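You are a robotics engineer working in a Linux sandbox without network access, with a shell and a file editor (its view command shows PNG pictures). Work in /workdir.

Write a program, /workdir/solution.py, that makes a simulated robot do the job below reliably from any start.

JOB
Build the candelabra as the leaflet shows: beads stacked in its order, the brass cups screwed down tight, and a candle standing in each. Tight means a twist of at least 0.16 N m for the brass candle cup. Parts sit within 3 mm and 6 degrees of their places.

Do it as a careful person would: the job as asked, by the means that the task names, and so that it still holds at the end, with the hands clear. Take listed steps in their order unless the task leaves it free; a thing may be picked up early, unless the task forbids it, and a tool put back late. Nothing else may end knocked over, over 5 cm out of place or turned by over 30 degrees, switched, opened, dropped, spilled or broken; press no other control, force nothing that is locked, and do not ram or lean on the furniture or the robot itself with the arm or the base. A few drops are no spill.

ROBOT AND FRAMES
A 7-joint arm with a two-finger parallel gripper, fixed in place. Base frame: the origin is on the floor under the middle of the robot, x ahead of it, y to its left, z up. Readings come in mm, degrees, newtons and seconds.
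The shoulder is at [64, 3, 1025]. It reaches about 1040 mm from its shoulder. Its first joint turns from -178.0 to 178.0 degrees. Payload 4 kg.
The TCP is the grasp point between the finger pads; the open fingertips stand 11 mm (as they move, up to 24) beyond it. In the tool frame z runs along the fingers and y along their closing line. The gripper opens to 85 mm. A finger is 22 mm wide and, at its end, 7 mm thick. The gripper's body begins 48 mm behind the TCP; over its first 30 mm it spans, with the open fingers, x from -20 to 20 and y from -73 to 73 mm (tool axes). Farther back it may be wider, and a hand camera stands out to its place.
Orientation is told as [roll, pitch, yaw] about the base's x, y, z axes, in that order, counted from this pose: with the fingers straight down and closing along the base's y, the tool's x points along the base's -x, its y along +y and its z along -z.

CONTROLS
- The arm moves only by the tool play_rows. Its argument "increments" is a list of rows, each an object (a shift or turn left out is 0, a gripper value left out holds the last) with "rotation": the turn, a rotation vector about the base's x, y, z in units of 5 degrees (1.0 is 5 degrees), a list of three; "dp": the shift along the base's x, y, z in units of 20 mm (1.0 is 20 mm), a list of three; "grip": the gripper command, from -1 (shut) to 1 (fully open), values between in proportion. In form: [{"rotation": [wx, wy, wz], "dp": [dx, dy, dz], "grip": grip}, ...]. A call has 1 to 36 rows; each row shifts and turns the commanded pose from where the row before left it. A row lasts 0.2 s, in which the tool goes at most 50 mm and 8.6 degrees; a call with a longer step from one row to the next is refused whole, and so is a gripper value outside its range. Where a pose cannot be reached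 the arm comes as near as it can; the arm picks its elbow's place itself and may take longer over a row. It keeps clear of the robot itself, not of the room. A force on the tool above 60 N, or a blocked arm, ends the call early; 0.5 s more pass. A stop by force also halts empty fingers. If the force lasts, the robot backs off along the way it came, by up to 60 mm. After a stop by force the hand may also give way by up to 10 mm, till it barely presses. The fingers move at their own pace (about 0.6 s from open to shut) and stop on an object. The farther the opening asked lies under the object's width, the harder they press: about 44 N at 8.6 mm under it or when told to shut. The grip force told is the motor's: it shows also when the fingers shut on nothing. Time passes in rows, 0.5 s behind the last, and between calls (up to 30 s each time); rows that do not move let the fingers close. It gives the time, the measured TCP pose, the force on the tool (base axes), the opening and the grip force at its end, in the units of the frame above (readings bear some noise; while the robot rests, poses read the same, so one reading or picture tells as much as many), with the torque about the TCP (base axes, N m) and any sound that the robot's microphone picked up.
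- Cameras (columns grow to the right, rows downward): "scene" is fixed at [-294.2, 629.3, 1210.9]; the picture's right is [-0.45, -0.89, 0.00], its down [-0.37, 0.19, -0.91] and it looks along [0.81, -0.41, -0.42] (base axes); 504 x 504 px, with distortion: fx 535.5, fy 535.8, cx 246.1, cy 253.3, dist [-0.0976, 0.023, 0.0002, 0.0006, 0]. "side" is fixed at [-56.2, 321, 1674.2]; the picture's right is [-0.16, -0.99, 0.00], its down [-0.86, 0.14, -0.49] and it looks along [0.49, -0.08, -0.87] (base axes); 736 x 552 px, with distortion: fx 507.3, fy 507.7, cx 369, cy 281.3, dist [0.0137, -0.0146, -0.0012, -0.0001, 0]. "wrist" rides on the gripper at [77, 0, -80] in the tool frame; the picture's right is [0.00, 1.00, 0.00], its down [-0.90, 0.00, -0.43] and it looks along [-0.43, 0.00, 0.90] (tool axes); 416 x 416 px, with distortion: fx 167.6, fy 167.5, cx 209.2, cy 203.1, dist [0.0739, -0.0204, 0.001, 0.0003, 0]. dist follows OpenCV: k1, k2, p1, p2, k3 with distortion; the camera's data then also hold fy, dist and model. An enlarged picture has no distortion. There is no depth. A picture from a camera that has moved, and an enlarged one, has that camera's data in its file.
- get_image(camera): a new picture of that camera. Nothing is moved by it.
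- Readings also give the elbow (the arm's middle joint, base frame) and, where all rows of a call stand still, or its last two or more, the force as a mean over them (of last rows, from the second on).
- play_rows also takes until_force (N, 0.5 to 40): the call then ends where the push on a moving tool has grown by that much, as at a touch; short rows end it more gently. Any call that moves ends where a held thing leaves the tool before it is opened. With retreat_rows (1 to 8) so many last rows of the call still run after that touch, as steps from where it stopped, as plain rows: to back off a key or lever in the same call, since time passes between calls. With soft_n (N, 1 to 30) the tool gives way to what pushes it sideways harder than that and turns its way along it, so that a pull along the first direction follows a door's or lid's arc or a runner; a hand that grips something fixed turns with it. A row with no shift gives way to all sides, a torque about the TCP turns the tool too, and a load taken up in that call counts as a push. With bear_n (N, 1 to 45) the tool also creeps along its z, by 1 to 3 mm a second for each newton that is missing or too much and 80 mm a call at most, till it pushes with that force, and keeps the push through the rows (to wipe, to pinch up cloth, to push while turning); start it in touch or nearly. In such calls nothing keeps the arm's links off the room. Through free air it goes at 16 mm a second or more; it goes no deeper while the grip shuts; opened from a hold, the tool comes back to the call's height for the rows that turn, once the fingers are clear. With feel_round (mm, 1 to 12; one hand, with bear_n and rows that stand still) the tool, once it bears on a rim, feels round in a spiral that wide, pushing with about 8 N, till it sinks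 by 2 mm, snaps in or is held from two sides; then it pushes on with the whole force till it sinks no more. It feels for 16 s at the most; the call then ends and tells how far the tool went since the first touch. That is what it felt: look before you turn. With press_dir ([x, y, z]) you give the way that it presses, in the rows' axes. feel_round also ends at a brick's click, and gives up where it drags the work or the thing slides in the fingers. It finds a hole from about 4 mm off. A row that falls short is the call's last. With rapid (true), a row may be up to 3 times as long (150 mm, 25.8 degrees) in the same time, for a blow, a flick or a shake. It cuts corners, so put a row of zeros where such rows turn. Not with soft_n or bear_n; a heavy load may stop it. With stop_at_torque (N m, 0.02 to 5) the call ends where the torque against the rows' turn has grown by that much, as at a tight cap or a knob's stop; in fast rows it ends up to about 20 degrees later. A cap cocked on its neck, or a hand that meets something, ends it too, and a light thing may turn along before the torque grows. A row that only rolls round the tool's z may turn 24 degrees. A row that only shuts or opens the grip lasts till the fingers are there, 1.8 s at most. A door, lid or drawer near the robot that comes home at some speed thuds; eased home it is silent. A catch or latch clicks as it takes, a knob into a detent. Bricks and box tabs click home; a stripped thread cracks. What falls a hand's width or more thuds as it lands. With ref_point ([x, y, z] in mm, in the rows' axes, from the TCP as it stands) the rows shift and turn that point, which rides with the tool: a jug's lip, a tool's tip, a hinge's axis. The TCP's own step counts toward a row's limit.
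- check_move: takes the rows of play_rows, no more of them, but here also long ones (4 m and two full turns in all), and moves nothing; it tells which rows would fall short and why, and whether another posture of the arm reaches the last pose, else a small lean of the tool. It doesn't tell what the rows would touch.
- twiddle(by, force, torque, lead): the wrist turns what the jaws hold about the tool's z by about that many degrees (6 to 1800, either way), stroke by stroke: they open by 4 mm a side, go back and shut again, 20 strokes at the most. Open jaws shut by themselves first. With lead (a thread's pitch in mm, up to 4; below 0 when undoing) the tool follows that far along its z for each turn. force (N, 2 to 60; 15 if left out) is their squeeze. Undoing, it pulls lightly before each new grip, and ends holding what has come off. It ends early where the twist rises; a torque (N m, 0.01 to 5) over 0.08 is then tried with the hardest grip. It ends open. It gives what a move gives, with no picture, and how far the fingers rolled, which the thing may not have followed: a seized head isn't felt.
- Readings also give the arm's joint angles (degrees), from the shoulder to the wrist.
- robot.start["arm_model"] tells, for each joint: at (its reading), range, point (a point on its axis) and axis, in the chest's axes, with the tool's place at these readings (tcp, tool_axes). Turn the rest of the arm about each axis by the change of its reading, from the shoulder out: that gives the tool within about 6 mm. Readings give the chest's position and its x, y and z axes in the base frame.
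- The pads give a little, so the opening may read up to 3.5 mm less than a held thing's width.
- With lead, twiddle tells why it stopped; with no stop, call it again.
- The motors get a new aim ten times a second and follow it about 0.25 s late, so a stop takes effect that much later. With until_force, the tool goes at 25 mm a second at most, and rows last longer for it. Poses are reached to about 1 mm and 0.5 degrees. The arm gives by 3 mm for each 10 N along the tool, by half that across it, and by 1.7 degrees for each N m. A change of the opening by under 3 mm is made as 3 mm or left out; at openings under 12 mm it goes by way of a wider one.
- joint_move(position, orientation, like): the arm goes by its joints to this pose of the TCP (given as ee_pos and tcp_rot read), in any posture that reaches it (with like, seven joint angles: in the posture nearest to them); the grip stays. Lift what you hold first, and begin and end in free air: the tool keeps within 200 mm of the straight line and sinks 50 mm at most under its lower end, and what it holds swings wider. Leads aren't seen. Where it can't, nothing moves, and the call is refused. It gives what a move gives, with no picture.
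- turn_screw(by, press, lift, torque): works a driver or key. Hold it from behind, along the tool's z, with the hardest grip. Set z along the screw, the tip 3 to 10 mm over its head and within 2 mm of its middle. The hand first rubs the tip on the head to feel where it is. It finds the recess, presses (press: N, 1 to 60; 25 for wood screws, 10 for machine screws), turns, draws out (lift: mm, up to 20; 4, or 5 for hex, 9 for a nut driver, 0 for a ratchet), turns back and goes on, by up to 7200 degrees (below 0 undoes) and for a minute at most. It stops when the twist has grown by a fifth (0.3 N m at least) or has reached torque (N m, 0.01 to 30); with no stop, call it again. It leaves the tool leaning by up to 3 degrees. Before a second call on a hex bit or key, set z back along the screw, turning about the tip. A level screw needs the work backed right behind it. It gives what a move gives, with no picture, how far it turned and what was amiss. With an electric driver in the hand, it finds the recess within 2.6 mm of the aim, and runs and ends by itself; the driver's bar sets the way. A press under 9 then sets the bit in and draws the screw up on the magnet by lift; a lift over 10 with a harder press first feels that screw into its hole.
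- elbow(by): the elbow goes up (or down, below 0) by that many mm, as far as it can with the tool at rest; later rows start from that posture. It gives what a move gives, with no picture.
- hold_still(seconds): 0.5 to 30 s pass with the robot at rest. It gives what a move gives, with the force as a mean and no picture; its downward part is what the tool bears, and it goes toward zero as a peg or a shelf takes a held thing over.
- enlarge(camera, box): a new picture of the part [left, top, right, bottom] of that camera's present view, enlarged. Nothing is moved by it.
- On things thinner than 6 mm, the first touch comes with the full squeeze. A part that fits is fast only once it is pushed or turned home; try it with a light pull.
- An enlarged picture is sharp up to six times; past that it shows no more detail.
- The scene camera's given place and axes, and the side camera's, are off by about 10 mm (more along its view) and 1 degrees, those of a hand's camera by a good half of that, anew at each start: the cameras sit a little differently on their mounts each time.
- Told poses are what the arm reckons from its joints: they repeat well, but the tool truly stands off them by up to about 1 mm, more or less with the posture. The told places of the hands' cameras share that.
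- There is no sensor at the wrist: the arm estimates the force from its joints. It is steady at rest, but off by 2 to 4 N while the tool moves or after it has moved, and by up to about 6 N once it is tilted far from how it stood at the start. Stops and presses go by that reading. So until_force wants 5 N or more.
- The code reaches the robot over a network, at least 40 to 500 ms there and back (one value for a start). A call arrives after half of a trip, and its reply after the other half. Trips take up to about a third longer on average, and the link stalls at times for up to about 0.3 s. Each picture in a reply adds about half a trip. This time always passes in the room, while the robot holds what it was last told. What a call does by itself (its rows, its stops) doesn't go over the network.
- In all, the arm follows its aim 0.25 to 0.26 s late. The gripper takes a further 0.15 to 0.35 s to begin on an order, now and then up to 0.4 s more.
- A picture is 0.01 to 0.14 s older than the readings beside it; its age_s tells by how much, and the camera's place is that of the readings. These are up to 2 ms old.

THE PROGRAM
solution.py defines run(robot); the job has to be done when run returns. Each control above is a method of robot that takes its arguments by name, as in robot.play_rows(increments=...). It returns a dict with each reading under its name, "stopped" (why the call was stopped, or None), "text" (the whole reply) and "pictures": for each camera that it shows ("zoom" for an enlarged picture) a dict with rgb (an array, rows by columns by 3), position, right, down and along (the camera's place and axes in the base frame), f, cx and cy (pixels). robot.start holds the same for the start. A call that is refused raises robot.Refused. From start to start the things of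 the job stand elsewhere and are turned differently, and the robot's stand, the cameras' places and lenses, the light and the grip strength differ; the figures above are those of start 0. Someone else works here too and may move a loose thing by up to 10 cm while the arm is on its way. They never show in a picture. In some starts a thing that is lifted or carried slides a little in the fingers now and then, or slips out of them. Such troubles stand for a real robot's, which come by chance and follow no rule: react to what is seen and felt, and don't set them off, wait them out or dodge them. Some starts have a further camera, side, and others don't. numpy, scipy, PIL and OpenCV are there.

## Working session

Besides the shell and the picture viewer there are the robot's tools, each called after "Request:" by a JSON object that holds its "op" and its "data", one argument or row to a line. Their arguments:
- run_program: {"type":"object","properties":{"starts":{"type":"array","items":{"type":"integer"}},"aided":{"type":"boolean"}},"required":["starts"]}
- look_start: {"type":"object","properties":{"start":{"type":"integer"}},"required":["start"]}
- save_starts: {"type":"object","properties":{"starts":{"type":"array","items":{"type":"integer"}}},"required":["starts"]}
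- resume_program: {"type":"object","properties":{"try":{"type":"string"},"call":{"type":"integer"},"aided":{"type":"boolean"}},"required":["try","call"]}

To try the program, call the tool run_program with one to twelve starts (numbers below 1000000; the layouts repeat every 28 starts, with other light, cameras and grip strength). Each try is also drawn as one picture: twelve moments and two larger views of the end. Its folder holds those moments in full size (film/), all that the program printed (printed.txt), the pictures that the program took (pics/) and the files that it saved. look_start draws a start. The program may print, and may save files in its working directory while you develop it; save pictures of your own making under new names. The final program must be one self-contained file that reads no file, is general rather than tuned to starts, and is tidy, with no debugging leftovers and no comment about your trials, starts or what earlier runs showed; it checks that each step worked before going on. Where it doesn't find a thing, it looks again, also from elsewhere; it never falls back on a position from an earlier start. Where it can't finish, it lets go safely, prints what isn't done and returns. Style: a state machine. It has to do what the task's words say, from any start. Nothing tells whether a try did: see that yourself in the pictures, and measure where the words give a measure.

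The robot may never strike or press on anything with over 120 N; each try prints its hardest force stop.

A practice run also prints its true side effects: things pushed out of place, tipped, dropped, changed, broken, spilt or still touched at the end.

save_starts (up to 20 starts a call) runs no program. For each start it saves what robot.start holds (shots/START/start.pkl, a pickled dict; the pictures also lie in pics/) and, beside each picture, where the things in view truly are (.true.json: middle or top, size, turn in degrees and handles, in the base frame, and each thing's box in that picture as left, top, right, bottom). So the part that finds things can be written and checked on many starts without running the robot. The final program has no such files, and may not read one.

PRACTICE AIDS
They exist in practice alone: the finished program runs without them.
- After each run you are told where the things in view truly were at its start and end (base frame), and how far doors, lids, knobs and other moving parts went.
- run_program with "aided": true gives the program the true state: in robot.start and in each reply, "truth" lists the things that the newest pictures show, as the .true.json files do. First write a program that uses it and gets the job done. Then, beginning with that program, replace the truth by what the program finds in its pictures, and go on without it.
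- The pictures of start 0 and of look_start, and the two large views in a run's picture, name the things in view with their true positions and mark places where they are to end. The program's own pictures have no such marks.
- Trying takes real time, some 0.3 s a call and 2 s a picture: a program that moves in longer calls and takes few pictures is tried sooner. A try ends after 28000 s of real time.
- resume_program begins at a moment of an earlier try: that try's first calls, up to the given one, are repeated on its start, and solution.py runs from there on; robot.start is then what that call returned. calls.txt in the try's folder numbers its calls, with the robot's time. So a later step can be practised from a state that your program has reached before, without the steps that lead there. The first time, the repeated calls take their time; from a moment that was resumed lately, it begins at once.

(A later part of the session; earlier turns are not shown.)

```bash
cd /workdir; cat src/i_find.py
```

```text
# ----------------------------------------------------------------------------- finding things

def find_mat(views, shoulder):
    """The mat's rough pose, from an overview."""
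    chart = Chart(Pose([shoulder[0] + 440, shoulder[1], clutter_height(views, shoulder) - 12]), 800, 6.0)
    mat, contrast = chart.best_rectangle(chart.blend(views, matness)[0], MAT_SIZE, 25, np.arange(0, 180, 3) * DEG)
    if contrast < 0.2:
        raise Trouble("the mat isn't seen")
    return mat @ Pose(R=turn(UP * np.pi * (mat.R[:, 1] @ (mat.p - shoulder) < 0)))


def find_base(views, mat):
    """The base's rough pose, from its speckles."""
    chart = Chart(mat.shifted(UP * BASE_HEIGHT), 520, 4.0)
    base, contrast = chart.best_rectangle(chart.blend(views, speckle)[0], (290, BASE_SIZE[1]), 20,
                                          np.arange(0, 180, 4) * DEG)
    if contrast < 0.12:
        raise Trouble("the base isn't seen")
    return base


def fit_mat(views, rough):
    chart = Chart(rough, 480, 2.0)
    return chart.best_rectangle(chart.blend(views, matness)[0], MAT_SIZE, 8, np.arange(-9, 9.1, 0.3) * DEG, 8)[0]


def find_leaflet(views, mat):
    """The pose of the leaflet, which leans back behind the mat, from its print as pairs of views see it."""
    def standing(x, y, yaw):
        return (mat @ Pose([x, y, -MAT_THICKNESS], turn(UP * yaw) @ turn(X_AXIS * LEAFLET_LEAN))
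                @ Pose([0, LEAFLET_SIZE[1] / 2, 0]))

    chart = Chart(standing(0, MAT_SIZE[1] / 2 + 80, 0), 420, 1.5)
    found = [(view, features(image, seen & (chart.points[..., 2] > mat.p[2] - 20)))
             for view in views for image, seen in [laid_on(chart, view)]]
    points = [np.zeros((0, 3))]
    for (a, in_a), (b, in_b) in itertools.combinations(found, 2):
        if norm(a.pose.p - b.pose.p) > 100:
            i, j = flat_matches(in_a, in_b, 1.5)
            crossed, gap = crossing(a.pose.p, chart.point(in_a[0][i]) - a.pose.p,
                                    b.pose.p, chart.point(in_b[0][j]) - b.pose.p)
            points.append(mat.local(crossed[gap < 12]))
    x, y, z = np.concatenate(points).T
    foot = y - (z + MAT_THICKNESS) / np.tan(LEAFLET_LEAN)
    x, foot = (values[(z > 10) & (z < 300) & (foot > MAT_SIZE[1] / 2 - 30)] for values in (x, foot))
    if len(x) < 30:
        raise Trouble("the leaflet isn't seen")
    middle = np.mean(np.percentile(x, [2, 98]))
    y, slope = least_squares(lambda line: line[0] + line[1] * (x - middle) - foot, [np.median(foot), 0],
                             loss="cauchy", f_scale=2.0).x
    return standing(middle, y, np.arctan(slope))


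def rest_guesses(shape, point, world):
    """The poses in which a part may lie with its centre at about this point; it may lean on an edge."""
    spins = np.arange(3) * 2 * np.pi / 3 / shape.sides if shape.sides else [0.0]
    turns = [turn(UP * spin) for spin in spins]
    turns += [turn(25 * DEG * heading(way)) @ R for way in np.arange(4) * np.pi / 2 for R in turns]
    for tilt in shape.rests[1:]:
        ways = [0] if tilt == 180 else np.arange(0, 180 if shape.flips else 360, 15 if shape is CANDLE else 30)
        turns += [turn(UP * way * DEG) @ turn(Y_AXIS * tilt * DEG) for way in ways]
    ground = world.ground(point)
    return [Pose([*point[:2], ground - (shape.corners @ R[2]).min()], R) for R in turns]


def behind_hand(view, points):
    """Which of these points a finger hides from the camera."""
    eye, local = view.tool.local(view.pose.p), view.tool.local(points)
    low, high = hand_boxes(view.opening)[:, :8]
    with np.errstate(divide="ignore", invalid="ignore"):
        a, b = ((side - eye) / (local - eye)[:, None] for side in (low, high))
    enter, leave = np.minimum(a, b).max(-1), np.maximum(a, b).min(-1)
    return ((enter < leave) & (enter < 1.0) & (leave > 0)).any(1)


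def showing(views, point):
    """The views that show this point about as sharply as the best of them."""
    views = [view for view in views if view.sees(view.project(point)[None, None])[0, 0]]
    sharpest = max((view.scale_at(point) for view in views), default=0)
    return [view for view in views if view.scale_at(point) > 0.62 * sharpest]


def find_rack(views, world, centre, radius):
    """The candle rack's pose, if the views show the whole of it within radius of centre."""
    chart = Chart(Pose([*centre[:2], world.mat.p[2] + RACK_HEIGHT], world.mat.R), radius + 100, 2.0)
    image = chart.blend(views, lambda view: view.likeness("wood"))[0]
    rough, contrast = chart.best_rectangle(image, RACK_SIZE, 12, np.arange(0, 180, 6) * DEG)
    if contrast < 0.5:
        return None
    chart = Chart(rough, 130, 1.0)
    image = chart.blend(showing(views, rough.p), lambda view: view.likeness("wood"))[0]
    rack, contrast = chart.best_rectangle(image, RACK_SIZE, 6, np.arange(-4, 4.1, 0.5) * DEG, 6)
    return rack if contrast > 0.55 else None


def clues(shape, colour, views, world, centre, radius):
    """For each place within radius where the part's colour shows, the poses in which it might be there."""
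    chart = Chart(Pose(centre, world.mat.R), radius + 60, 3.0)
    chart.points[..., 2] = world.ground(chart.points) + (20 if colour == "white" else 13)
    beside = abs(world.mat.local(chart.points)[..., :2]) - np.array(MAT_SIZE) / 2
    in_leaflet = world.leaflet.local(chart.points)
    tint = "brass" if shape is CUP else colour
    image, seen = chart.blend(views, paleness if colour == "white" else lambda view: view.likeness(tint))
    allowed = ((norm((chart.points - centre)[..., :2]) < radius) & (beside < 170).all(-1) & (seen > 0)
               & ((in_leaflet[..., 2] > 0) | (abs(in_leaflet[..., 0]) > LEAFLET_SIZE[0] / 2)))
    plain = allowed & ~on_base(world.base.local(chart.points), 8)
    spots = chart.spots(image, 17, plain, 0.12, 10 if shape is CUP else 5)
    spots += chart.spots(image, 17, allowed & ~plain, 0.25, 2)
    if colour == "white":
        spots += chart.spots(image, 5, plain, 0.25, 5)
    if shape is CANDLE:
        upright = chart.column(views, colour, world.mat.p[2] - centre[2] + np.array([35, 55, 75, 95]))
        spots += chart.spots(upright, 11, plain, 0.2, 4)
    guesses = [rest_guesses(shape, spot, world) for spot in spots]
    if shape is CANDLE and world.rack:
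        guesses += [[hole] for hole in world.rack_places() if norm((hole.p - centre)[:2]) < radius]
    return guesses


def fit_loose(shape, colour, guesses, views, world):
    """The best fit from these guesses, if it is good and the part rests on something."""
    def hidden(view, points):
        return behind_hand(view, points) | world.in_rack(points)

    views = showing(views, guesses[0].p)
    if not views:
        return None
    fit = best_fit(shape, colour, guesses, views, lambda guess: stiffness(guess, 100, 1.0, 1, 10), hidden)
    corners = fit.pose.apply(shape.corners)
    good = fit.support > 0.4 and fit.score > (25 if colour == "white" else 0)
    return fit if good and -8 < (corners[:, 2] - world.ground(corners)).min() < 12 else None


def take_stock(views, world, centre, radius):
    """Bring the loose parts' poses up to date from these views; returns the parts that were seen."""
    def shift(part, fit):
        """How far the part would have moved; one that was seen much less clearly, or never, may be anywhere."""
        distance = norm(part.pose.p - fit.pose.p) if part.pose else 25.0
        return min(distance, 25.0) if fit.support > part.trust + 0.2 else distance

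    loose = [part for part in world.parts if not part.placed]
    world.rack = find_rack(views, world, centre, radius) or world.rack
    found = [(shape, colour, fit_loose(shape, colour, guesses, views, world))
             for shape, colour in dict.fromkeys((part.shape, part.colour) for part in loose)
             for guesses in clues(shape, colour, views, world, centre, radius)]
    seen = []
    for shape, colour, fit in sorted((entry for entry in found if entry[2]), key=lambda entry: -entry[2].score):
        others = seen + [part for part in world.parts if part.placed]
        kin = [part for part in loose if (part.shape, part.colour) == (shape, colour) and part not in seen]
        if kin and not any(overlap(shape, fit.pose, other) for other in others):
            part = min(kin, key=lambda part: shift(part, fit))
            if shift(part, fit) <= (150 if fit.support > 0.6 else 25):
                part.pose, part.trust = fit.pose, fit.support
                note('stock', part.name, fit.support, fit.score, fit.pose.p, fit.pose.axis)
                seen.append(part)
    return seen


def overlap(shape, pose, other):
    """Whether a shape at this pose would be where the other part is."""
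    cores = [p.apply(spaced(0.7 * s.bottom, 0.7 * s.top, 4.0)[:, None] * UP)
             for s, p in ((shape, pose), (other.shape, other.pose))]
    return norm(cores[0][:, None] - cores[1]).min() < 18


def fit_held(shape, colour, expected, view):
    """The part between the pads, or None if it isn't seen there.

    One picture tells little along its line of sight, so the simplest account that fits is taken:
    the part sits as expected, it has slid up or down, it has shifted any way, or it has swivelled too.
    """
    def fit(guesses, shift, rise, swivel):
        rock = swivel if shape is BALL else 0.7 * DEG
        yields = np.zeros((2, 2, 3, 3))
        yields[0, 0] = (np.outer(x, x) + np.outer(z, z)) * shift ** 2 + np.outer(y, y) * 0.3 ** 2
        yields[0, 0] += np.outer(down, down) * rise ** 2
        yields[1, 1] = np.eye(3) * rock ** 2 + np.outer(y, y) * swivel ** 2
        _, matrix = pivoted(expected, np.linalg.inv(yields.swapaxes(1, 2).reshape(6, 6)), np.mean(shape.grip_band))
        matrix[3:, 3:] += 1e6 * np.outer(expected.axis, expected.axis) * (not shape.sides)
        return best_fit(shape, colour, guesses, [view], lambda guess: (guess, matrix), behind_hand,
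                        4.0 if rise > 1 else 2.0)

    x, y, z = view.tool.R.T
    down = unit(y * y[2] - UP)
    pads = Pose(expected.apply(UP * np.mean(shape.grip_band)))
    shifts = [down * slide for slide in (0, 4, 8, 12, -4, -8)] + [z * 6, z * 12, x * 5, -x * 5]
    swivelled = [pads @ Pose(R=turn(y * swivel * DEG)) @ pads.inverse() @ expected for swivel in (0, -15, 15)]
    accounts = [(1.0, fit([expected], 0.5, 0.0, 1.5 * DEG)),
                (0.85, fit([expected.shifted(shift) for shift in shifts[:6]], 0.4, 8.0, 1.5 * DEG)),
                (0.72, fit([expected.shifted(shift) for shift in shifts], 3.0, 8.0, 1.5 * DEG)),
                (0.55, fit([pose.shifted(shift) for pose in swivelled for shift in shifts], 8.0, 8.0, 20 * DEG))]
    note('held', *[x for _, f in accounts for x in (round(f.score), f.support, np.r_[view.tool.R.T @ (f.pose.p - expected.p), y @ f.pose.offset_from(expected)[3:] / DEG].round(1))])
    best = max(accounts, key=lambda account: account[0] * account[1].score)[1]
    return best if best.support > 0.3 else None


def fit_seated(shape, colour, seat, views, heights=(0,)):
    """The part's pose if the views show it on the seat's axis at about one of these heights, else None."""
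    def hidden(view, points):
        in_cup = (shape is CANDLE) & (seat.local(points)[:, 2] < shape.bottom + CUP_DEPTH + 6)
        return behind_hand(view, points) | in_cup

    def prior(guess):
        return pivoted(*stiffness(guess, 0.3, 3.0, 1 * DEG, 20 * DEG if shape.sides else 1e-3), shape.pivot)

    spins = np.array([0, 1, -1]) * 2 * np.pi / 3 / shape.sides if shape.sides else [0.0]
    guesses = [seat @ Pose(UP * height, turn(UP * spin)) for height in heights for spin in spins]
    fit = best_fit(shape, colour, guesses, views, prior, hidden, 4.0)
    note('seated', fit.support, fit.pose.offset_from(seat) / [1, 1, 1, DEG, DEG, DEG])
    return fit.pose if fit.support > 0.35 else None


def in_place(shape, pose, seat, leeway):
    """Whether a part at this pose is within 3 mm of its seat, and tilted or turned by less than leeway."""
    local = seat.inverse() @ pose
    spin = wrap(azimuth(local.R[:, 0]), 2 * np.pi / shape.sides) if shape.sides else 0.0
    pivot = UP * shape.pivot
    return norm(local.apply(pivot) - pivot) < 3 and max(angle_between(local.axis, UP), abs(spin)) < leeway
```

```bash
cd /workdir; sed -n 1,330p src/k_job.py
```

```text
# ----------------------------------------------------------------------------- the job

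TRIES_PER_STEP = 20
MISSES_PER_HOLD = 6   # after so many misses a part is set down and taken anew
TIGHT = 0.18          # N m, as measured; the job asks for 0.16
PROOFS = 3            # so many strokes in a row have to find a cup tight
STIFF = 0.30          # N m; a stroke ends where the twist has grown by this much
TRIAL = 15 * DEG      # the turn over which the twist is measured
LEAD = THREAD_PITCH / (2 * np.pi)
FIRST_THREAD = 2.2    # how far a cup slips over its rod before the threads meet


@dataclass
class Step:
    """One part's place: its rod, and the height of its centre over the base."""

    rod: str
    name: str
    shape: Shape
    height: float
    part: Part = None

    def __str__(self):
        return f"{self.name} on the {self.rod} rod"

    @property
    def done(self):
        return self.part is not None and self.part.placed

    def seat(self, base):
        return base @ Pose([RODS[self.rod][0], 0, self.height])

    def site(self, base):
        entry = CUP_DEPTH if self.shape is CANDLE else RODS[self.rod][1] - self.height - self.shape.bottom
        return Site(variants(self.shape, self.seat(base)), base.axis, entry)


def leaflet_steps():
    kinds = [(rod, f"{colour} {name}", BEADS[name]) for rod, colour, name in THREADING]
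    kinds += [(rod, name, shape) for name, shape in (("cup", CUP), ("candle", CANDLE)) for rod in RODS]
    level, steps = dict.fromkeys(RODS, 0.0), []
    for rod, name, shape in kinds:
        steps.append(Step(rod, name, shape, level[rod] - CUP_DEPTH * (shape is CANDLE) - shape.bottom))
        level[rod] = steps[-1].height + shape.top
    return steps


class Job:
    """The state machine: each state does one thing, checks it, and returns the next state."""

    def __init__(self, robot):
        self.arm, self.world, self.steps = Arm(robot), World(), leaflet_steps()
        self.overview, self.pattern = [], None
        self.step = self.part = None      # what is being worked on
        self.early = False                # it is only being brought out, ahead of its turn
        self.brought_out = set()
        self.views = []                   # the latest pictures of it
        self.holding = False
        self.fallen = False               # a part has fallen, and may have struck the stacks
        self.hold = None                  # the tool in the part's frame
        self.width = 0.0                  # of the part between the pads
        self.site = self.placing = None   # where the part is going, and how
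        self.turned = None                # how far a cup has been turned since it was set on its rod
        self.rolled = 0.0                 # how far the hand has turned in the present stroke
        self.last_place = None            # where to begin a search
        self.way_out = None               # the pose to back off to from close quarters
        self.tries = self.misses = self.levellings = self.inspections = 0

    def run(self):
        state = self.survey
        while state:
            try:
                state = state()
            except Exception as trouble:    # a refused call or a fit that breaks down is mended like any Trouble
                print(f"{state.__name__}, {self.step or 'at the start'}: {trouble}")
                self.tries += 1
                state = None if state == self.leave else self.recover
        left = [str(step) for step in self.steps if not step.done]
        print("Not done: " + ", ".join(left) if left else "The candelabra is built.")

    # ---- moving and looking

    def room(self, without=None):
        return Room(self.world, without, self.hold.local(self.part.shape.corners) if self.holding else None)

    def travel(self, goal, opening=None):
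        room, openings = self.room(), {self.arm.opening, opening or self.arm.opening}
        self.arm.travel(goal, lambda tool: min(room.clearance(tool, width) for width in openings), opening)

    def back_off(self):
        self.turn_back()
        if self.way_out:
            goal, self.way_out = self.way_out, None
            self.arm.move(goal)

    def look_at(self, point, distance, radius, subject=None):
        """Add a picture of point from a side that it wasn't seen from yet; a new try looks from elsewhere."""
        distance *= 1 + 0.1 * (self.tries % 4)
        self.travel(next_viewpoint(self.arm, self.room(), point, distance, self.views, Room(self.world, subject)),
                    None if self.holding else FULL_OPENING)
        self.views.append(self.arm.picture(point, radius))

    def scan(self, sway):
        """Picture the whole mat from a row of stations that sway to and fro across it."""
        mat, views = self.world.mat, []
        downward = tool_rotation(azimuth(mat.R[:, 1]), 22 * DEG)
        stations = [mat.apply([x, sway * (-1) ** k, 0]) for k, x in enumerate(np.linspace(390, -390, 7))]
        for point in stations[::1 if mat.local(self.arm.tool.p)[0] > 0 else -1]:
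            pose = self.arm.within_reach(aimed(downward, point, 400))
            if pose and self.room().clearance(pose, FULL_OPENING) > 20:
                self.travel(pose, FULL_OPENING)
                views += [self.arm.picture(point, 255), self.arm.picture(point)]
        return views

    def face_leaflet(self):
        """Picture what stands behind the mat from three stations high over it."""
        arm, mat, views = self.arm, self.world.mat, []
        forward = tool_rotation(azimuth(mat.R[:, 1]), 50 * DEG)
        for x in (170, 0, -170):
            pose = arm.within_reach(Pose(mat.apply([x, mat.local(arm.shoulder)[1] + 610, 420]), forward))
            if pose and arm.jump(pose):
                views.append(arm.picture(mat.apply([0, MAT_SIZE[1] / 2 + 160, 130]), 370))
        return views

    # ---- states: getting to know the table

    def survey(self):
        """Find the mat and the leaflet from high up, and the base from a scan of the mat."""
        arm, world = self.arm, self.world
        world.mat = world.base = world.leaflet = None
        facing = azimuth(arm.aim.p - arm.shoulder)
        to_front = np.clip(facing, -MAST_SIDE, MAST_SIDE) - facing
        arm.move(arm.raised(arm.shoulder[2] + 65).spun(Pose(arm.shoulder), to_front), FULL_OPENING)
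        overview = []
        for way in (np.array([50, 5, -40]) + 4 * (self.tries % 6) * (-1) ** self.tries) * DEG:
            if not arm.jump(Pose(arm.shoulder + 500 * heading(way) + 190 * UP, tool_rotation(way, 25 * DEG))):
                raise Trouble("can't get an overview")
            overview.append(arm.picture(arm.tool.p - 400 * UP))
        arm.balance = white_balance(overview)
        for view in overview:
            view.balance = np.float32(arm.balance)
        world.mat = find_mat(overview, arm.shoulder)
        self.overview = overview + self.face_leaflet()
        world.leaflet = find_leaflet(self.overview, world.mat)
        self.views = self.scan(35.0)
        world.base = find_base([view for view in self.views if view.enlarged], world.mat)
        return self.calibrate

    def calibrate(self):
        """Calibrate the camera on the base, then measure the base, the mat and the leaflet and find the parts."""
        arm, world, scanned = self.arm, self.world, self.views
        poses = viewpoints(arm, self.room(), world.base.p, (250, 275, 300, 330), 42 * DEG, world.base.p[2] + 150)
        close = []
        for pose in sorted(varied(poses, world.base.p, 6), key=lambda pose: arm.coordinates(pose)[5]):
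            self.travel(pose)
            close.append(arm.picture(world.base.p + 15 * UP, 175))
        views = close + [view for view in scanned if view.enlarged]
        base = fit_base(close, calibrate(views, world.base)[1])
        arm.mount, top = calibrate(views, base, outer_feet(close, base))
        world.base = fit_base(close, top)
        for view in self.overview + scanned:
            view.pose = view.told @ arm.mount
        world.mat = fit_mat(scanned, Pose([*world.mat.p[:2], world.base.p[2] - BASE_HEIGHT], world.mat.R))
        world.leaflet = find_leaflet(self.overview, world.mat)
        take_stock(scanned, world, world.mat.p, TABLE_REACH)
        self.pattern = Pattern(close, world.base)
        note('base', world.base.p, world.base.axis, azimuth(world.base.R[:, 0]) / DEG, 'mount', arm.mount.offset_from(Pose()) / [1, 1, 1, DEG, DEG, DEG])
        return self.level if angle_between(world.base.axis, UP) > 4 * DEG and self.levellings < 2 else self.choose

    def level(self):
        """Lift a base that leans over the mat's edge by its middle rod, set it down flat farther in, and look anew."""
        arm, world, base, room = self.arm, self.world, self.world.base, self.room()
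        flat = Pose(base.p + 18 * UP, swing(base.axis, UP) @ base.R)
        inward = flat.shifted(-30 * np.sign(world.mat.local(base.p)[1]) * world.mat.R[:, 1])
        handle = world.tip("tall") @ Pose(-14 * UP)
        grasps = (best_pick(arm, room, ROD_END, handle, hold) for _, hold in holds(ROD_END))
        grasp = next((grasp for grasp in grasps if grasp and all(
            arm.reaches(pose @ base.inverse() @ grasp.part @ grasp.hold) for pose in (flat, inward))), None)
        if not grasp or any(part.pose and on_base(inward.local(part.pose.p), 30) for part in world.parts):
            return self.choose
        tool, self.pattern = grasp.part @ grasp.hold, None
        self.levellings += 1
        self.travel(tool.shifted(-tool.axis * standoff(ROD_END)), grasp.opening)
        try:
            if not arm.touch(tool, 9.0):
                arm.jaws(0.0)
                arm.follow([pose @ base.inverse() @ tool for pose in (flat, inward)], step=3.0)
                arm.touch(arm.aim.shifted(-25 * UP), 6.0, step=1.5)
        finally:
            arm.jaws(grasp.opening)
            arm.move(arm.aim.shifted(UP * standoff(ROD_END)))
        return self.survey

    # ---- states: getting hold of a part

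    def choose(self):
        """Take up the next step of the leaflet, or first bring out a part that the stacks would hem in."""
        self.tries = self.misses = 0
        self.last_place = self.turned = self.step = None
        to_do = [step for step in self.steps if not step.done]
        if not to_do:
            return self.inspect
        loose = sorted((part for part in self.world.parts if not part.placed),
                       key=lambda part: norm(part.pose.p - self.world.base.p) if part.pose else np.inf)
        self.part = next((part for part in loose if part not in self.brought_out and self.at_risk(part)), None)
        if self.part:
            self.brought_out.add(self.part)
        else:
            self.part = next(part for part in loose if part.name == to_do[0].name)
        self.step = next(step for step in to_do if step.name == self.part.name)
        self.step.part, self.early = self.part, self.step is not to_do[0]
        return self.look

    def at_risk(self, part):
        """Whether the stacks, with a margin round them, may be in the way of taking this part when its turn comes."""
        base = self.world.base
        if not part.pose or not on_base(base.local(part.pose.p), 150):
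            return False
        last = max(k for k, step in enumerate(self.steps) if step.name == part.name)
        stacks = [step.seat(base).apply(step.shape.skin * 1.25) for step in self.steps[:last] if not step.done]
        return bool(stacks) and hemmed_in(self.arm, self.world, part, stacks)

    def look(self):
        """Measure the part, and whatever lies round it, from two sides."""
        part = self.part
        if not part.pose:
            return self.search
        self.last_place, self.views = part.pose.p, []
        for _ in range(2):
            self.look_at(self.last_place, 170 + 2 * part.shape.size, 125, part)
        if part not in take_stock(self.views, self.world, self.last_place, 115):
            part.pose = None
            raise Trouble("it isn't where it was")
        self.world.level_with(part)
        if norm(part.pose.p - self.last_place) > 50:
            raise Trouble("it has been moved")
        return self.choose if self.early and not self.at_risk(part) else self.pick

    def search(self):
        """Look for a missing part round its last place, and then over the whole table."""
        if self.last_place is not None:
            centre, self.last_place, self.views = self.last_place, None, []
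            for _ in range(2):
                self.look_at(centre, 340, 230)
            take_stock(self.views, self.world, centre, 220)
        if not self.part.pose:
            take_stock(self.scan((40.0 + 10 * (self.tries % 7)) * (-1) ** self.tries), self.world,
                       self.world.mat.p, TABLE_REACH)
        if not self.part.pose:
            raise Trouble("it isn't found")
        return self.look

    def pick(self):
        """Take the part so that it can go to its place, or else so that it can be set down better."""
        arm, part, shape = self.arm, self.part, self.part.shape
        room, place = self.room(part), self.step.site(self.world.base)
        direct = [] if self.early or shape is CUP and part.pose.axis[2] < 0.7 else [place]
        plan = plan_grasp(arm, room, shape, part.pose, itertools.chain(direct, spare_sites(arm, room, shape)))
        if not plan:
            return self.haul
        self.site, grasp = plan
        note('grasp', grasp.cost, np.degrees(np.arctan2(grasp.hold.axis[1], -grasp.hold.axis[2])), grasp.hold.p, self.site.entry)
        tool = grasp.part @ grasp.skew @ grasp.hold
        self.travel(tool.shifted(-tool.axis * standoff(shape)), grasp.opening)
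        lying = self.confirm(grasp.part) @ grasp.skew
        self.close_at(room.off_the_floor(lying @ grasp.hold, shape.width, 1.0))
        self.width = shape.width
        self.lift(Pose((lying.inverse() @ arm.tool).p * [0, 1, 1], grasp.hold.R))
        return self.carry

    def haul(self):
        """Take a part that can't be held properly where it lies in any way at all, to move it to a spare spot."""
        arm, part = self.arm, self.part
        grasp = rough_grasp(arm, self.room(part), part.shape, part.pose)
        if not grasp:
            raise Trouble("the hand can't get at it")
        tool, opening = grasp
        self.travel(tool.shifted(-tool.axis * standoff(part.shape)), opening)
        shift = self.confirm(part.pose).p - part.pose.p
        self.close_at(tool.shifted(shift * [1, 1, 0]))
        self.width = max(arm.opening + 1, 12.0)
        self.lift(part.pose.inverse() @ tool)
        return self.put_down

    def close_at(self, tool):
        """Go in to this pose along the fingers, and shut the jaws."""
        arm = self.arm
        self.way_out = tool.shifted(-tool.axis * standoff(self.part.shape))
        arm.move(self.way_out)
        arm.touch(tool, 9.0)
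        if norm(arm.tool.p - tool.p) > 2.5:
            raise Trouble("the hand didn't get all the way in")
        arm.jaws(0.0)

    def lift(self, hold):
        """Lift the part, which the jaws now hold like this, off the table or off its rod."""
        arm, part, place = self.arm, self.part, self.step.site(self.world.base)
        if not self.gripped():
            raise Trouble(f"the jaws closed to {arm.opening:.1f} mm")
        on_rod = norm(place.poses[0].local(part.pose.p)[:2]) < 5
        self.holding, self.hold, part.pose, self.way_out, self.misses = True, hold, None, None, 0
        arm.move(arm.aim.shifted(place.up * (place.entry + 10) if on_rod else UP * 35), step=12.0)

    def confirm(self, pose):
        """The part's pose with one more picture, from just over it; it must not have moved meanwhile."""
        def hidden(view, points):
            return behind_hand(view, points) | self.world.in_rack(points)

        shape, colour = self.part.shape, self.part.colour
        view = self.arm.picture(pose.p, 1.6 * shape.size)
        prior = stiffness(pose, 2.0, 1.0, 3 * DEG, 3 * DEG if shape.sides else 1e-3)
        fit = refine(shape, colour, pose, self.views + [view], (2, 1.5, 1, 1, 0.8), prior, hidden)
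        support = refine(shape, colour, fit.pose, [view], (1.5,), prior, hidden).support
        note('confirm', support, fit.pose.p, fit.pose.offset_from(pose) / [1, 1, 1, DEG, DEG, DEG])
        if support < 0.3:
            raise Trouble("it has been moved")
        return fit.pose

    def gripped(self):
        return self.arm.squeeze > 5 and -3.8 < self.arm.opening - self.width < 2

    # ---- states: bringing it to its place

    def carry(self):
        """Bring the part over its site, and line it up with it."""
        arm, shape, aside, sought = self.arm, self.part.shape, not self.site.entry, False
        for _ in range(6):
            if not aside:
```

View /workdir/runs/042_start179/film.png

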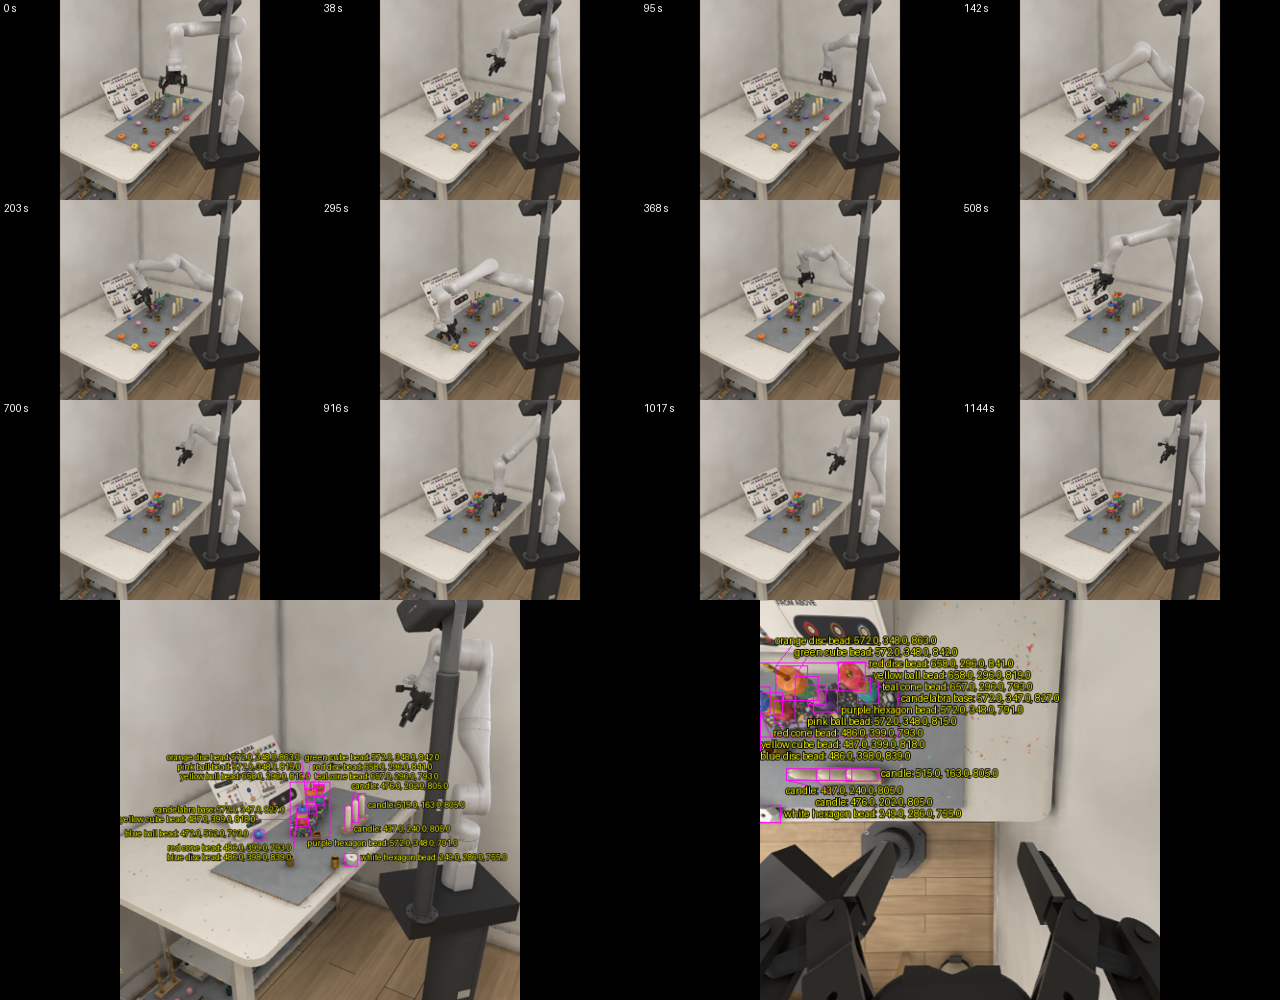

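```bash
cd /workdir; cat mk.sh; cat dev/hook.py; cat dev/rl.py; cat dev/tools.py; cat src/d_fit.py
```

```text
#!/bin/bash
# mk.sh dev|final
cd /workdir
if [ "$1" = final ]; then cat src/*.py | grep -v '^ *note(' > solution.py; else cat src/*.py dev/hook.py > solution.py; fi
python -m py_compile solution.py && wc -l solution.py

# ======================= dev hook (appended to dev builds only)
import pickle, time, io, os, json, traceback, builtins
np.set_printoptions(precision=2,suppress=True,linewidth=200)
_G=globals()
class _P(pickle.Pickler):
    def persistent_id(s,o):
        if isinstance(o,_Spy): return ('robot',)
        if isinstance(o,(type,Solid)):
            for k,v in _G.items():
                if v is o and (not isinstance(o,type) or o.__module__==Pose.__module__): return ('g',k)
        if isinstance(o,View):
            if not hasattr(o,'_id'): return None
            return ('view',o._id,o.pose.p,o.pose.R,o.balance)
class _U(pickle.Unpickler):
    robot=None; folder=None
    def persistent_load(s,i):
        if i[0]=='robot': return s.robot
        if i[0]=='g': return _G[i[1]]
        v=_loadview(i[1]); v.pose=Pose(i[2],i[3]); v.balance=i[4]; return v
def _loadview(path):
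    u=_U(open(path,'rb')); v=u.load(); v.rgb=cv2.imdecode(v.rgb,1); v._id=path; return v
def _dump(o,path):
    with open(path,'wb') as f: _P(f).dump(o)
class _Spy:
    def __init__(s,robot): s._r=robot; s.start=robot.start; s.Refused=robot.Refused; s.n=0; s.last=robot.start; s.log=open('log.txt','w'); s.t=0; s.truth={}
    def __getattr__(s,n):
        f=getattr(s._r,n)
        def g(**k):
            try: r=f(**k)
            except s.Refused as e:
                s.log.write(f'REFUSED {n} {e}\n'); raise
            s.n+=1; s.last=r; s.t=r.get('t',s.t)
            if 'ee_pos' in r:
                extra={a:b for a,b in r.items() if a not in ('text','pictures','truth','chest position','chest axes','elbow','joint angles',"joints allow a turn about the tool's z of",'ee_pos','tcp_rot','ft_force','moment','grip_width','gripper_force','t') and b is not None}
                extra={a[:30]:(b[:70] if isinstance(b,str) else b) for a,b in extra.items() if not a.startswith('stopped in')}
                s.log.write(f"#{s.n} {n} {len(k.get('increments',''))} t={r['t']} p={r['ee_pos']} r={r['tcp_rot']} F={r['ft_force']} M={r['moment']} w={r['grip_width']} g={r['gripper_force']} q={np.round(r['joint angles']).astype(int).tolist()} {extra or ''} { {a:b for a,b in k.items() if a!='increments'} or ''}\n"); s.log.flush()
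            return r
        return g
def _hook(robot,resume=None):
    spy=_Spy(robot); os.makedirs('v',exist_ok=True); os.makedirs('s',exist_ok=True)
    pic=Arm.picture; tag=['']
    def picture(self,*a,**k):
        v=pic(self,*a,**k)
        if hasattr(v,'_id'): return v
        v.tag=tag[0]; v.truth=spy.last.get('truth'); rgb=v.rgb; v.rgb=cv2.imencode('.png',rgb,[16,1])[1]
        path=os.path.abspath(f'v/{spy.n:04d}.pkl'); _dump(v,path); v.rgb=rgb; v._id=path; spy.log.write(f'#{spy.n} picture {tag[0]}\n'); return v
    Arm.picture=picture
    if resume:
        u=_U(open(resume,'rb')); u.robot=spy; job,name,spy.n=u.load(); job.arm.robot=spy
        for k,v in RESUME_ATTRS.items():
            if not hasattr(job,k): setattr(job,k,v)
    else: job,name=Job(spy),None
    states=[n for n,f in vars(Job).items() if callable(f) and n in STATES]
    for n in states:
        def wrap_(n=n,f=getattr(Job,n)):
            def g(self):
                tag[0]=f'{n} {self.step.name if self.step else ""}'; _dump((self,n,spy.n),f's/{spy.n:04d}_{n}.pkl')
                spy.log.write(f'--- {n} {self.step} (call {spy.n}, t {spy.t})\n'); c=time.process_time()
                try: return f(self)
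                except (Trouble,spy.Refused) as e: spy.log.write(f'!!! {e}\n'); print(f'[{spy.n}]',end=' '); raise
                except Exception: spy.log.write('!!! BUG '+traceback.format_exc()); print('BUG',traceback.format_exc()[-600:]); raise
                finally: spy.log.write(f'    cpu {time.process_time()-c:.1f}\n')
            g.__name__=n; setattr(Job,n,g)
        wrap_()
    _G['note']=lambda *a:(spy.log.write('  . '+' '.join(str(np.round(x,2)) if isinstance(x,(float,np.floating,np.ndarray)) else str(x) for x in a)+'\n'),spy.log.flush())
    if resume:
        first=[getattr(job,name)]; survey=Job.survey
        def g(self): return first.pop() if first else survey(self)
        g.__name__='survey'; Job.survey=g
    if os.path.exists('/workdir/dev/extra.py'): exec(open('/workdir/dev/extra.py').read(),_G,dict(job=job,spy=spy))
    job.run(); print('t',spy.t,'calls',spy.n,'cpu %.0f'%time.process_time())
STATES='survey review level calibrate choose look search pick carry set_aside thread stand screw set_down let_go check recover inspect leave mount regrip put_down haul'.split()
RESUME_ATTRS={'rolled':0.0,'fallen':False,'width':0.0,'early':False,'brought_out':set()}
def note(*a): pass
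def _gap(f,start):
    u=_U(open(f,'rb')); job=u.load()[0]
    if 'ee_pos' in start: return norm(job.arm.tool.p-start['ee_pos'])
    return norm((job.arm.tool@CAMERA).p-list(start['pictures'].values())[0]['position'])
def run(robot):
    resume=None
    if robot.start.get('t',0)>0.3 or 'wrist' not in robot.start.get('pictures',{}): resume=min(open('/workdir/dev/resume.txt').read().split(),key=lambda f:_gap(f,robot.start))
    _hook(robot,resume)
"""load things from a dev run"""
from tools import *
exec(open('/workdir/dev/hook.py').read().split('def _hook')[0])
def views(run,tag=''):
    for f in sorted(glob.glob(f'/workdir/runs/{run}/v/*.pkl')):
        if os.path.getsize(f)<5000: continue
        v=_U(open(f,'rb')).load()
        if v.tag.startswith(tag): v.rgb=cv2.imdecode(v.rgb,1); v.n=int(f[-8:-4]); yield v
def view(run,n):
    v=_loadview(f'/workdir/runs/{run}/v/{n:04d}.pkl'); v.n=n; return v
def snap(run,n,name=''):
    f=sorted(glob.glob(f'/workdir/runs/{run}/s/{n:04d}_{name}*.pkl'))[0]
    return _U(open(f,'rb')).load()[0]
def things(v):
    t=v.truth
    if isinstance(t,dict): t=t.get('things',t)
    return t or []
_l0=_loadview
def _loadview(path):
    if os.path.exists(path) and os.path.getsize(path)<5000: return View.__new__(View)
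    if not os.path.exists(path):
        import re; k=re.search(r'runs/([^/]+)/v/(\d+)',path)
        path=f'/workdir/runs/{k[1]}/v/{k[2]}.pkl' if k else CUR[0]+path[-11:]
    return _l0(path)
CUR=['']
import sys,glob,pickle,time,json,os
sys.path.insert(0,'/workdir/tmp')
from mont import mont
for _f in sorted(glob.glob('/workdir/src/*.py')): exec(compile(open(_f).read(),_f,'exec'))
np.set_printoptions(precision=2,suppress=True,linewidth=200)
def draw(view,shape,pose,creases=False,im=None,k=1,normals=False):
    if im is None: im=cv2.resize(view.rgb[:,:,::-1].copy(),None,fx=k,fy=k,interpolation=cv2.INTER_CUBIC)
    P,N,K=model_edges(shape,pose,view,1.5,creases)
    for p,n,kk in zip((view.project(P)+.5)*k-.5,N,K):
        if abs(p).max()>1e4: continue
        cv2.circle(im,(int(p[0]*16),int(p[1]*16)),10,[(0,255,0),(255,255,0),(255,0,255)][kk],-1,cv2.LINE_AA,4)
        if normals: cv2.line(im,tuple(p.astype(int)),tuple((p+8*n).astype(int)),(255,255,255))
    return im
def put(im,s,row=0): cv2.putText(im,s,(3,14+15*row),0,.45,(0,0,0),3); cv2.putText(im,s,(3,14+15*row),0,.45,(0,255,255),1); return im
def save(ims,cols,w=None,name='a'): cv2.imwrite(f'/workdir/tmp/{name}.png',mont(ims,cols,w))
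def hmount(h): return Pose(h[:3],turn(np.radians(h[3:])))

# ----------------------------------------------------------------------------- fitting shapes to edges

OUTLINE, BORE, CREASE = range(3)


@dataclass
class Fit:
    pose: Pose
    score: float      # evidence for this pose, to compare it with others
    support: float    # the share of the visible outline that lies on an edge of the right colour


def silhouette(corners, view, step):
    """Evenly spread points on the outline of a convex piece, and the outline's direction at each."""
    hull = corners[cv2.convexHull(view.project(corners).astype(np.float32), returnPoints=False)[:, 0]]
    hull = np.r_[hull, hull[:1]]
    run = np.r_[0, np.cumsum(norm(np.diff(view.project(hull), axis=0)))]
    count = int(np.clip(run[-1] / view.scale_at(corners.mean(0)) / step, 12, 200))
    at = (np.arange(count) + 0.5) * run[-1] / count
    i = np.searchsorted(run, at) - 1
    along = hull[i + 1] - hull[i]
    return hull[i] + along * ((at - run[i]) / (run[i + 1] - run[i]))[:, None], along


def model_edges(shape, pose, view, step, creases):
    """Points on the edges that the view should show: 3D points, outward pixel normals, kinds."""
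    parts = [silhouette(pose.apply(piece), view, step) + (OUTLINE,) for piece in shape.pieces]
    eye = pose.local(view.pose.p)
    for radius, z, facing, dark in shape.holes:
        sight = unit(eye - z * UP)
        if sight[2] * facing > 0.35:
            points = ring(radius, z, int(np.clip(2 * np.pi * radius / step * 1.5, 10, 60)))
            if dark and sight[2] * facing < 0.7:
                points = points[points[:, :2] @ sight[:2] < 0.4 * radius]
            if not dark:
                mouth = points + (eye - points) * (shape.top - z) / (eye[2] - z)
                points = points[norm(mouth[:, :2]) < radius + 1 - 2 * (z < 0)]
            along = np.cross(UP, points) * -np.sign(sight[2])
            parts.append((pose.apply(points), along @ pose.R.T, BORE if dark else CREASE))
    if creases:
        parts += [(pose.apply(p), a @ pose.R.T, CREASE) for p, a in prism_creases(shape, eye, step)]
    points = np.concatenate([p[0] for p in parts])
    tangents = unit(view.project(points + 0.01 * unit(np.concatenate([p[1] for p in parts]))) - view.project(points))
    kinds = np.concatenate([np.full(len(p[0]), p[2]) for p in parts])
    return points, tangents[:, ::-1] * [1, -1], kinds


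def prism_creases(shape, eye, step):
    """The edges between those faces of a prism that both look toward the eye."""
    lower, upper = (shape.rings[0] + shape.rings[1]) / 2, (shape.rings[-1] + shape.rings[-2]) / 2
    normals = ring(1, 0, shape.sides)
    seen = np.einsum("ij,ij->i", normals, unit(eye - normals * shape.width / 2)) > 0.12
    rim = upper if eye[2] > 0 else lower
    lines = [(rim[k - 1], rim[k]) for k in range(shape.sides) if seen[k] and abs(eye[2]) > shape.top + 10]
    lines += [(lower[k - 1], upper[k - 1]) for k in range(shape.sides) if seen[k] and seen[k - 1]]
    for a, b in lines:
        t = spaced(0.12, 0.88, step / norm(b - a))[:, None]
        yield a + (b - a) * t, np.tile(b - a, (len(t), 1))


def edge_responses(view, colour, pixels, normals, kinds, offsets):
    """How much each place along each normal looks like the edge that is sought there."""
    padded = np.pad(offsets, 4, "reflect", reflect_type="odd")
    spots = pixels[:, None] + normals[:, None] * padded[:, None]
    rgb, like = sample(view.smooth(), spots), sample(view.likeness(colour), spots)
    grey = rgb.mean(-1)
    contrast = norm(rgb[:, 5:-3] - rgb[:, 3:-5]) / (grey[:, 5:-3] + grey[:, 3:-5] + 0.3)

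    def sides(x):
        return (x[:, :-8] + x[:, 1:-7] + x[:, 2:-6]) / 3, (x[:, 8:] + x[:, 7:-1] + x[:, 6:-2]) / 3

    (like_in, like_out), (grey_in, grey_out) = sides(like), sides(grey)
    pale = colour in ("white", "wax")
    outline = like_in * (1 - like_out * (0.35 if pale else 0.6 if colour == "gold" else 0.9))
    bore = ramp(grey_in / (grey_out + 0.02), 0.92, 0.6) * (0.3 + 0.7 * like_out)
    gate = np.choose(kinds[:, None], [outline, bore, 0.7 * np.minimum(like_in, like_out)])
    return gate * contrast / (contrast + (0.03 if pale else 0.08)), contrast


def edge_terms(shape, colour, pose, view, reach, hidden):
    """Per edge point: its miss in mm, its weight, its derivative by the pose, and how well it sits."""
    step = 2.0 if reach < 2 else 4.0
    points, normals, kinds = model_edges(shape, pose, view, step, colour == "white" and shape.sides)
    pixels = view.project(points)
    keep = view.inside(pixels, 5)
    if hidden:
        keep &= ~hidden(view, points)
    if keep.sum() < 4:
        return None
    points, normals, kinds, pixels = points[keep], normals[keep], kinds[keep], pixels[keep]
    scale = view.scale_at(pose.p)
    pitch = max(1.0, reach * scale / 14)
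    half = int(np.ceil(reach * scale / pitch)) + 1
    offsets = np.arange(-half, half + 1) * pitch
    response, contrast = edge_responses(view, colour, pixels, normals, kinds, offsets)
    peaks = (contrast[:, 1:-1] >= contrast[:, :-2]) & (contrast[:, 1:-1] >= contrast[:, 2:])
    response = response[:, 1:-1] * peaks
    best = np.argmax(response * np.exp(-0.5 * (offsets[1:-1] / (reach * scale)) ** 2), 1)
    rows = np.arange(len(best))
    a, b, c = (contrast[rows, best + k] for k in range(3))
    miss = (offsets[best + 1] + pitch * np.clip(0.5 * (c - a) / (2 * b - a - c + 1e-9), -0.5, 0.5)) / scale
    strength = response[rows, best]
    local = view.pose.local(points)
    slope = np.c_[normals, -np.einsum("ij,ij->i", normals, local[:, :2] / local[:, 2:])] @ view.pose.R.T
    slope *= (view.focal[0] / scale / local[:, 2])[:, None]
    jacobian = np.c_[slope, np.cross(points - pose.p, slope)]
    tolerance = max(0.3 * reach, 0.6 / scale)
    weight = step * strength / (1 + (miss / tolerance) ** 2)
    sits = strength * np.exp(-0.5 * (miss / (1.5 * tolerance)) ** 2)
    return miss, weight, jacobian, sits, kinds, step


def refine(shape, colour, pose, views, reaches, prior=None, hidden=None):
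    """Slide the shape onto the pictures' edges, searching as far as each reach in turn.

    prior is (pose, 6 x 6 stiffness); hidden(view, points) tells which points can't be seen.
    """
    damping = np.diag([0.3] * 3 + [0.6 * shape.size ** 2] * 3)
    score = support = 0.0
    for reach in reaches:
        terms = [t for t in (edge_terms(shape, colour, pose, v, reach, hidden) for v in views) if t]
        if not terms:
            return Fit(pose, -np.inf, 0.0)
        miss, weight, jacobian, sits, kinds = (np.concatenate(x) for x in list(zip(*terms))[:5])
        normal = jacobian.T @ (jacobian * weight[:, None]) + damping * min(1.0, reach / 3)
        pull = jacobian.T @ (weight * miss)
        if prior:
            normal = normal + prior[1]
            pull = pull - prior[1] @ pose.offset_from(prior[0])
        pose = pose.nudged(np.linalg.solve(normal, pull))
        support = np.mean(ramp(sits[kinds == OUTLINE], 0.1, 0.4)) if (kinds == OUTLINE).any() else 0.0
        score = terms[0][5] * np.sum((sits - 0.2) * np.choose(kinds, [1.0, 1.5, 0.7])) / len(views)
    return Fit(pose, score, support)


def best_fit(shape, colour, guesses, views, prior, hidden=None, reach=6.0):
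    """Refine all guesses roughly and the most promising ones finely; prior(guess) gives each one's prior."""
    rough = [(refine(shape, colour, guess, views, (reach, reach, 4, 3, 2, 2), prior(guess), hidden), guess)
             for guess in guesses]
    rough.sort(key=lambda pair: -pair[0].score)
    fine = [refine(shape, colour, fit.pose, views, (2, 1.5, 1.5, 1, 1, 0.8, 0.8), prior(guess), hidden)
            for fit, guess in rough[:4]]
    return max(fine, key=lambda fit: fit.score)


def stiffness(pose, shift, rise, tilt, spin):
    """A prior for refine(): how far the pose may shift, rise, tilt and spin, as standard deviations."""
    return pose, np.diag(1 / np.square([shift, shift, rise, tilt, tilt, spin]))


def pivoted(pose, matrix, pivot):
    """The prior for a pose that turns about this point of its own axis, where it has this stiffness."""
    lever = np.eye(6)
    lever[:3, 3:] = np.cross(np.eye(3), pose.axis * pivot).T
    return pose, lever.T @ matrix @ lever
```

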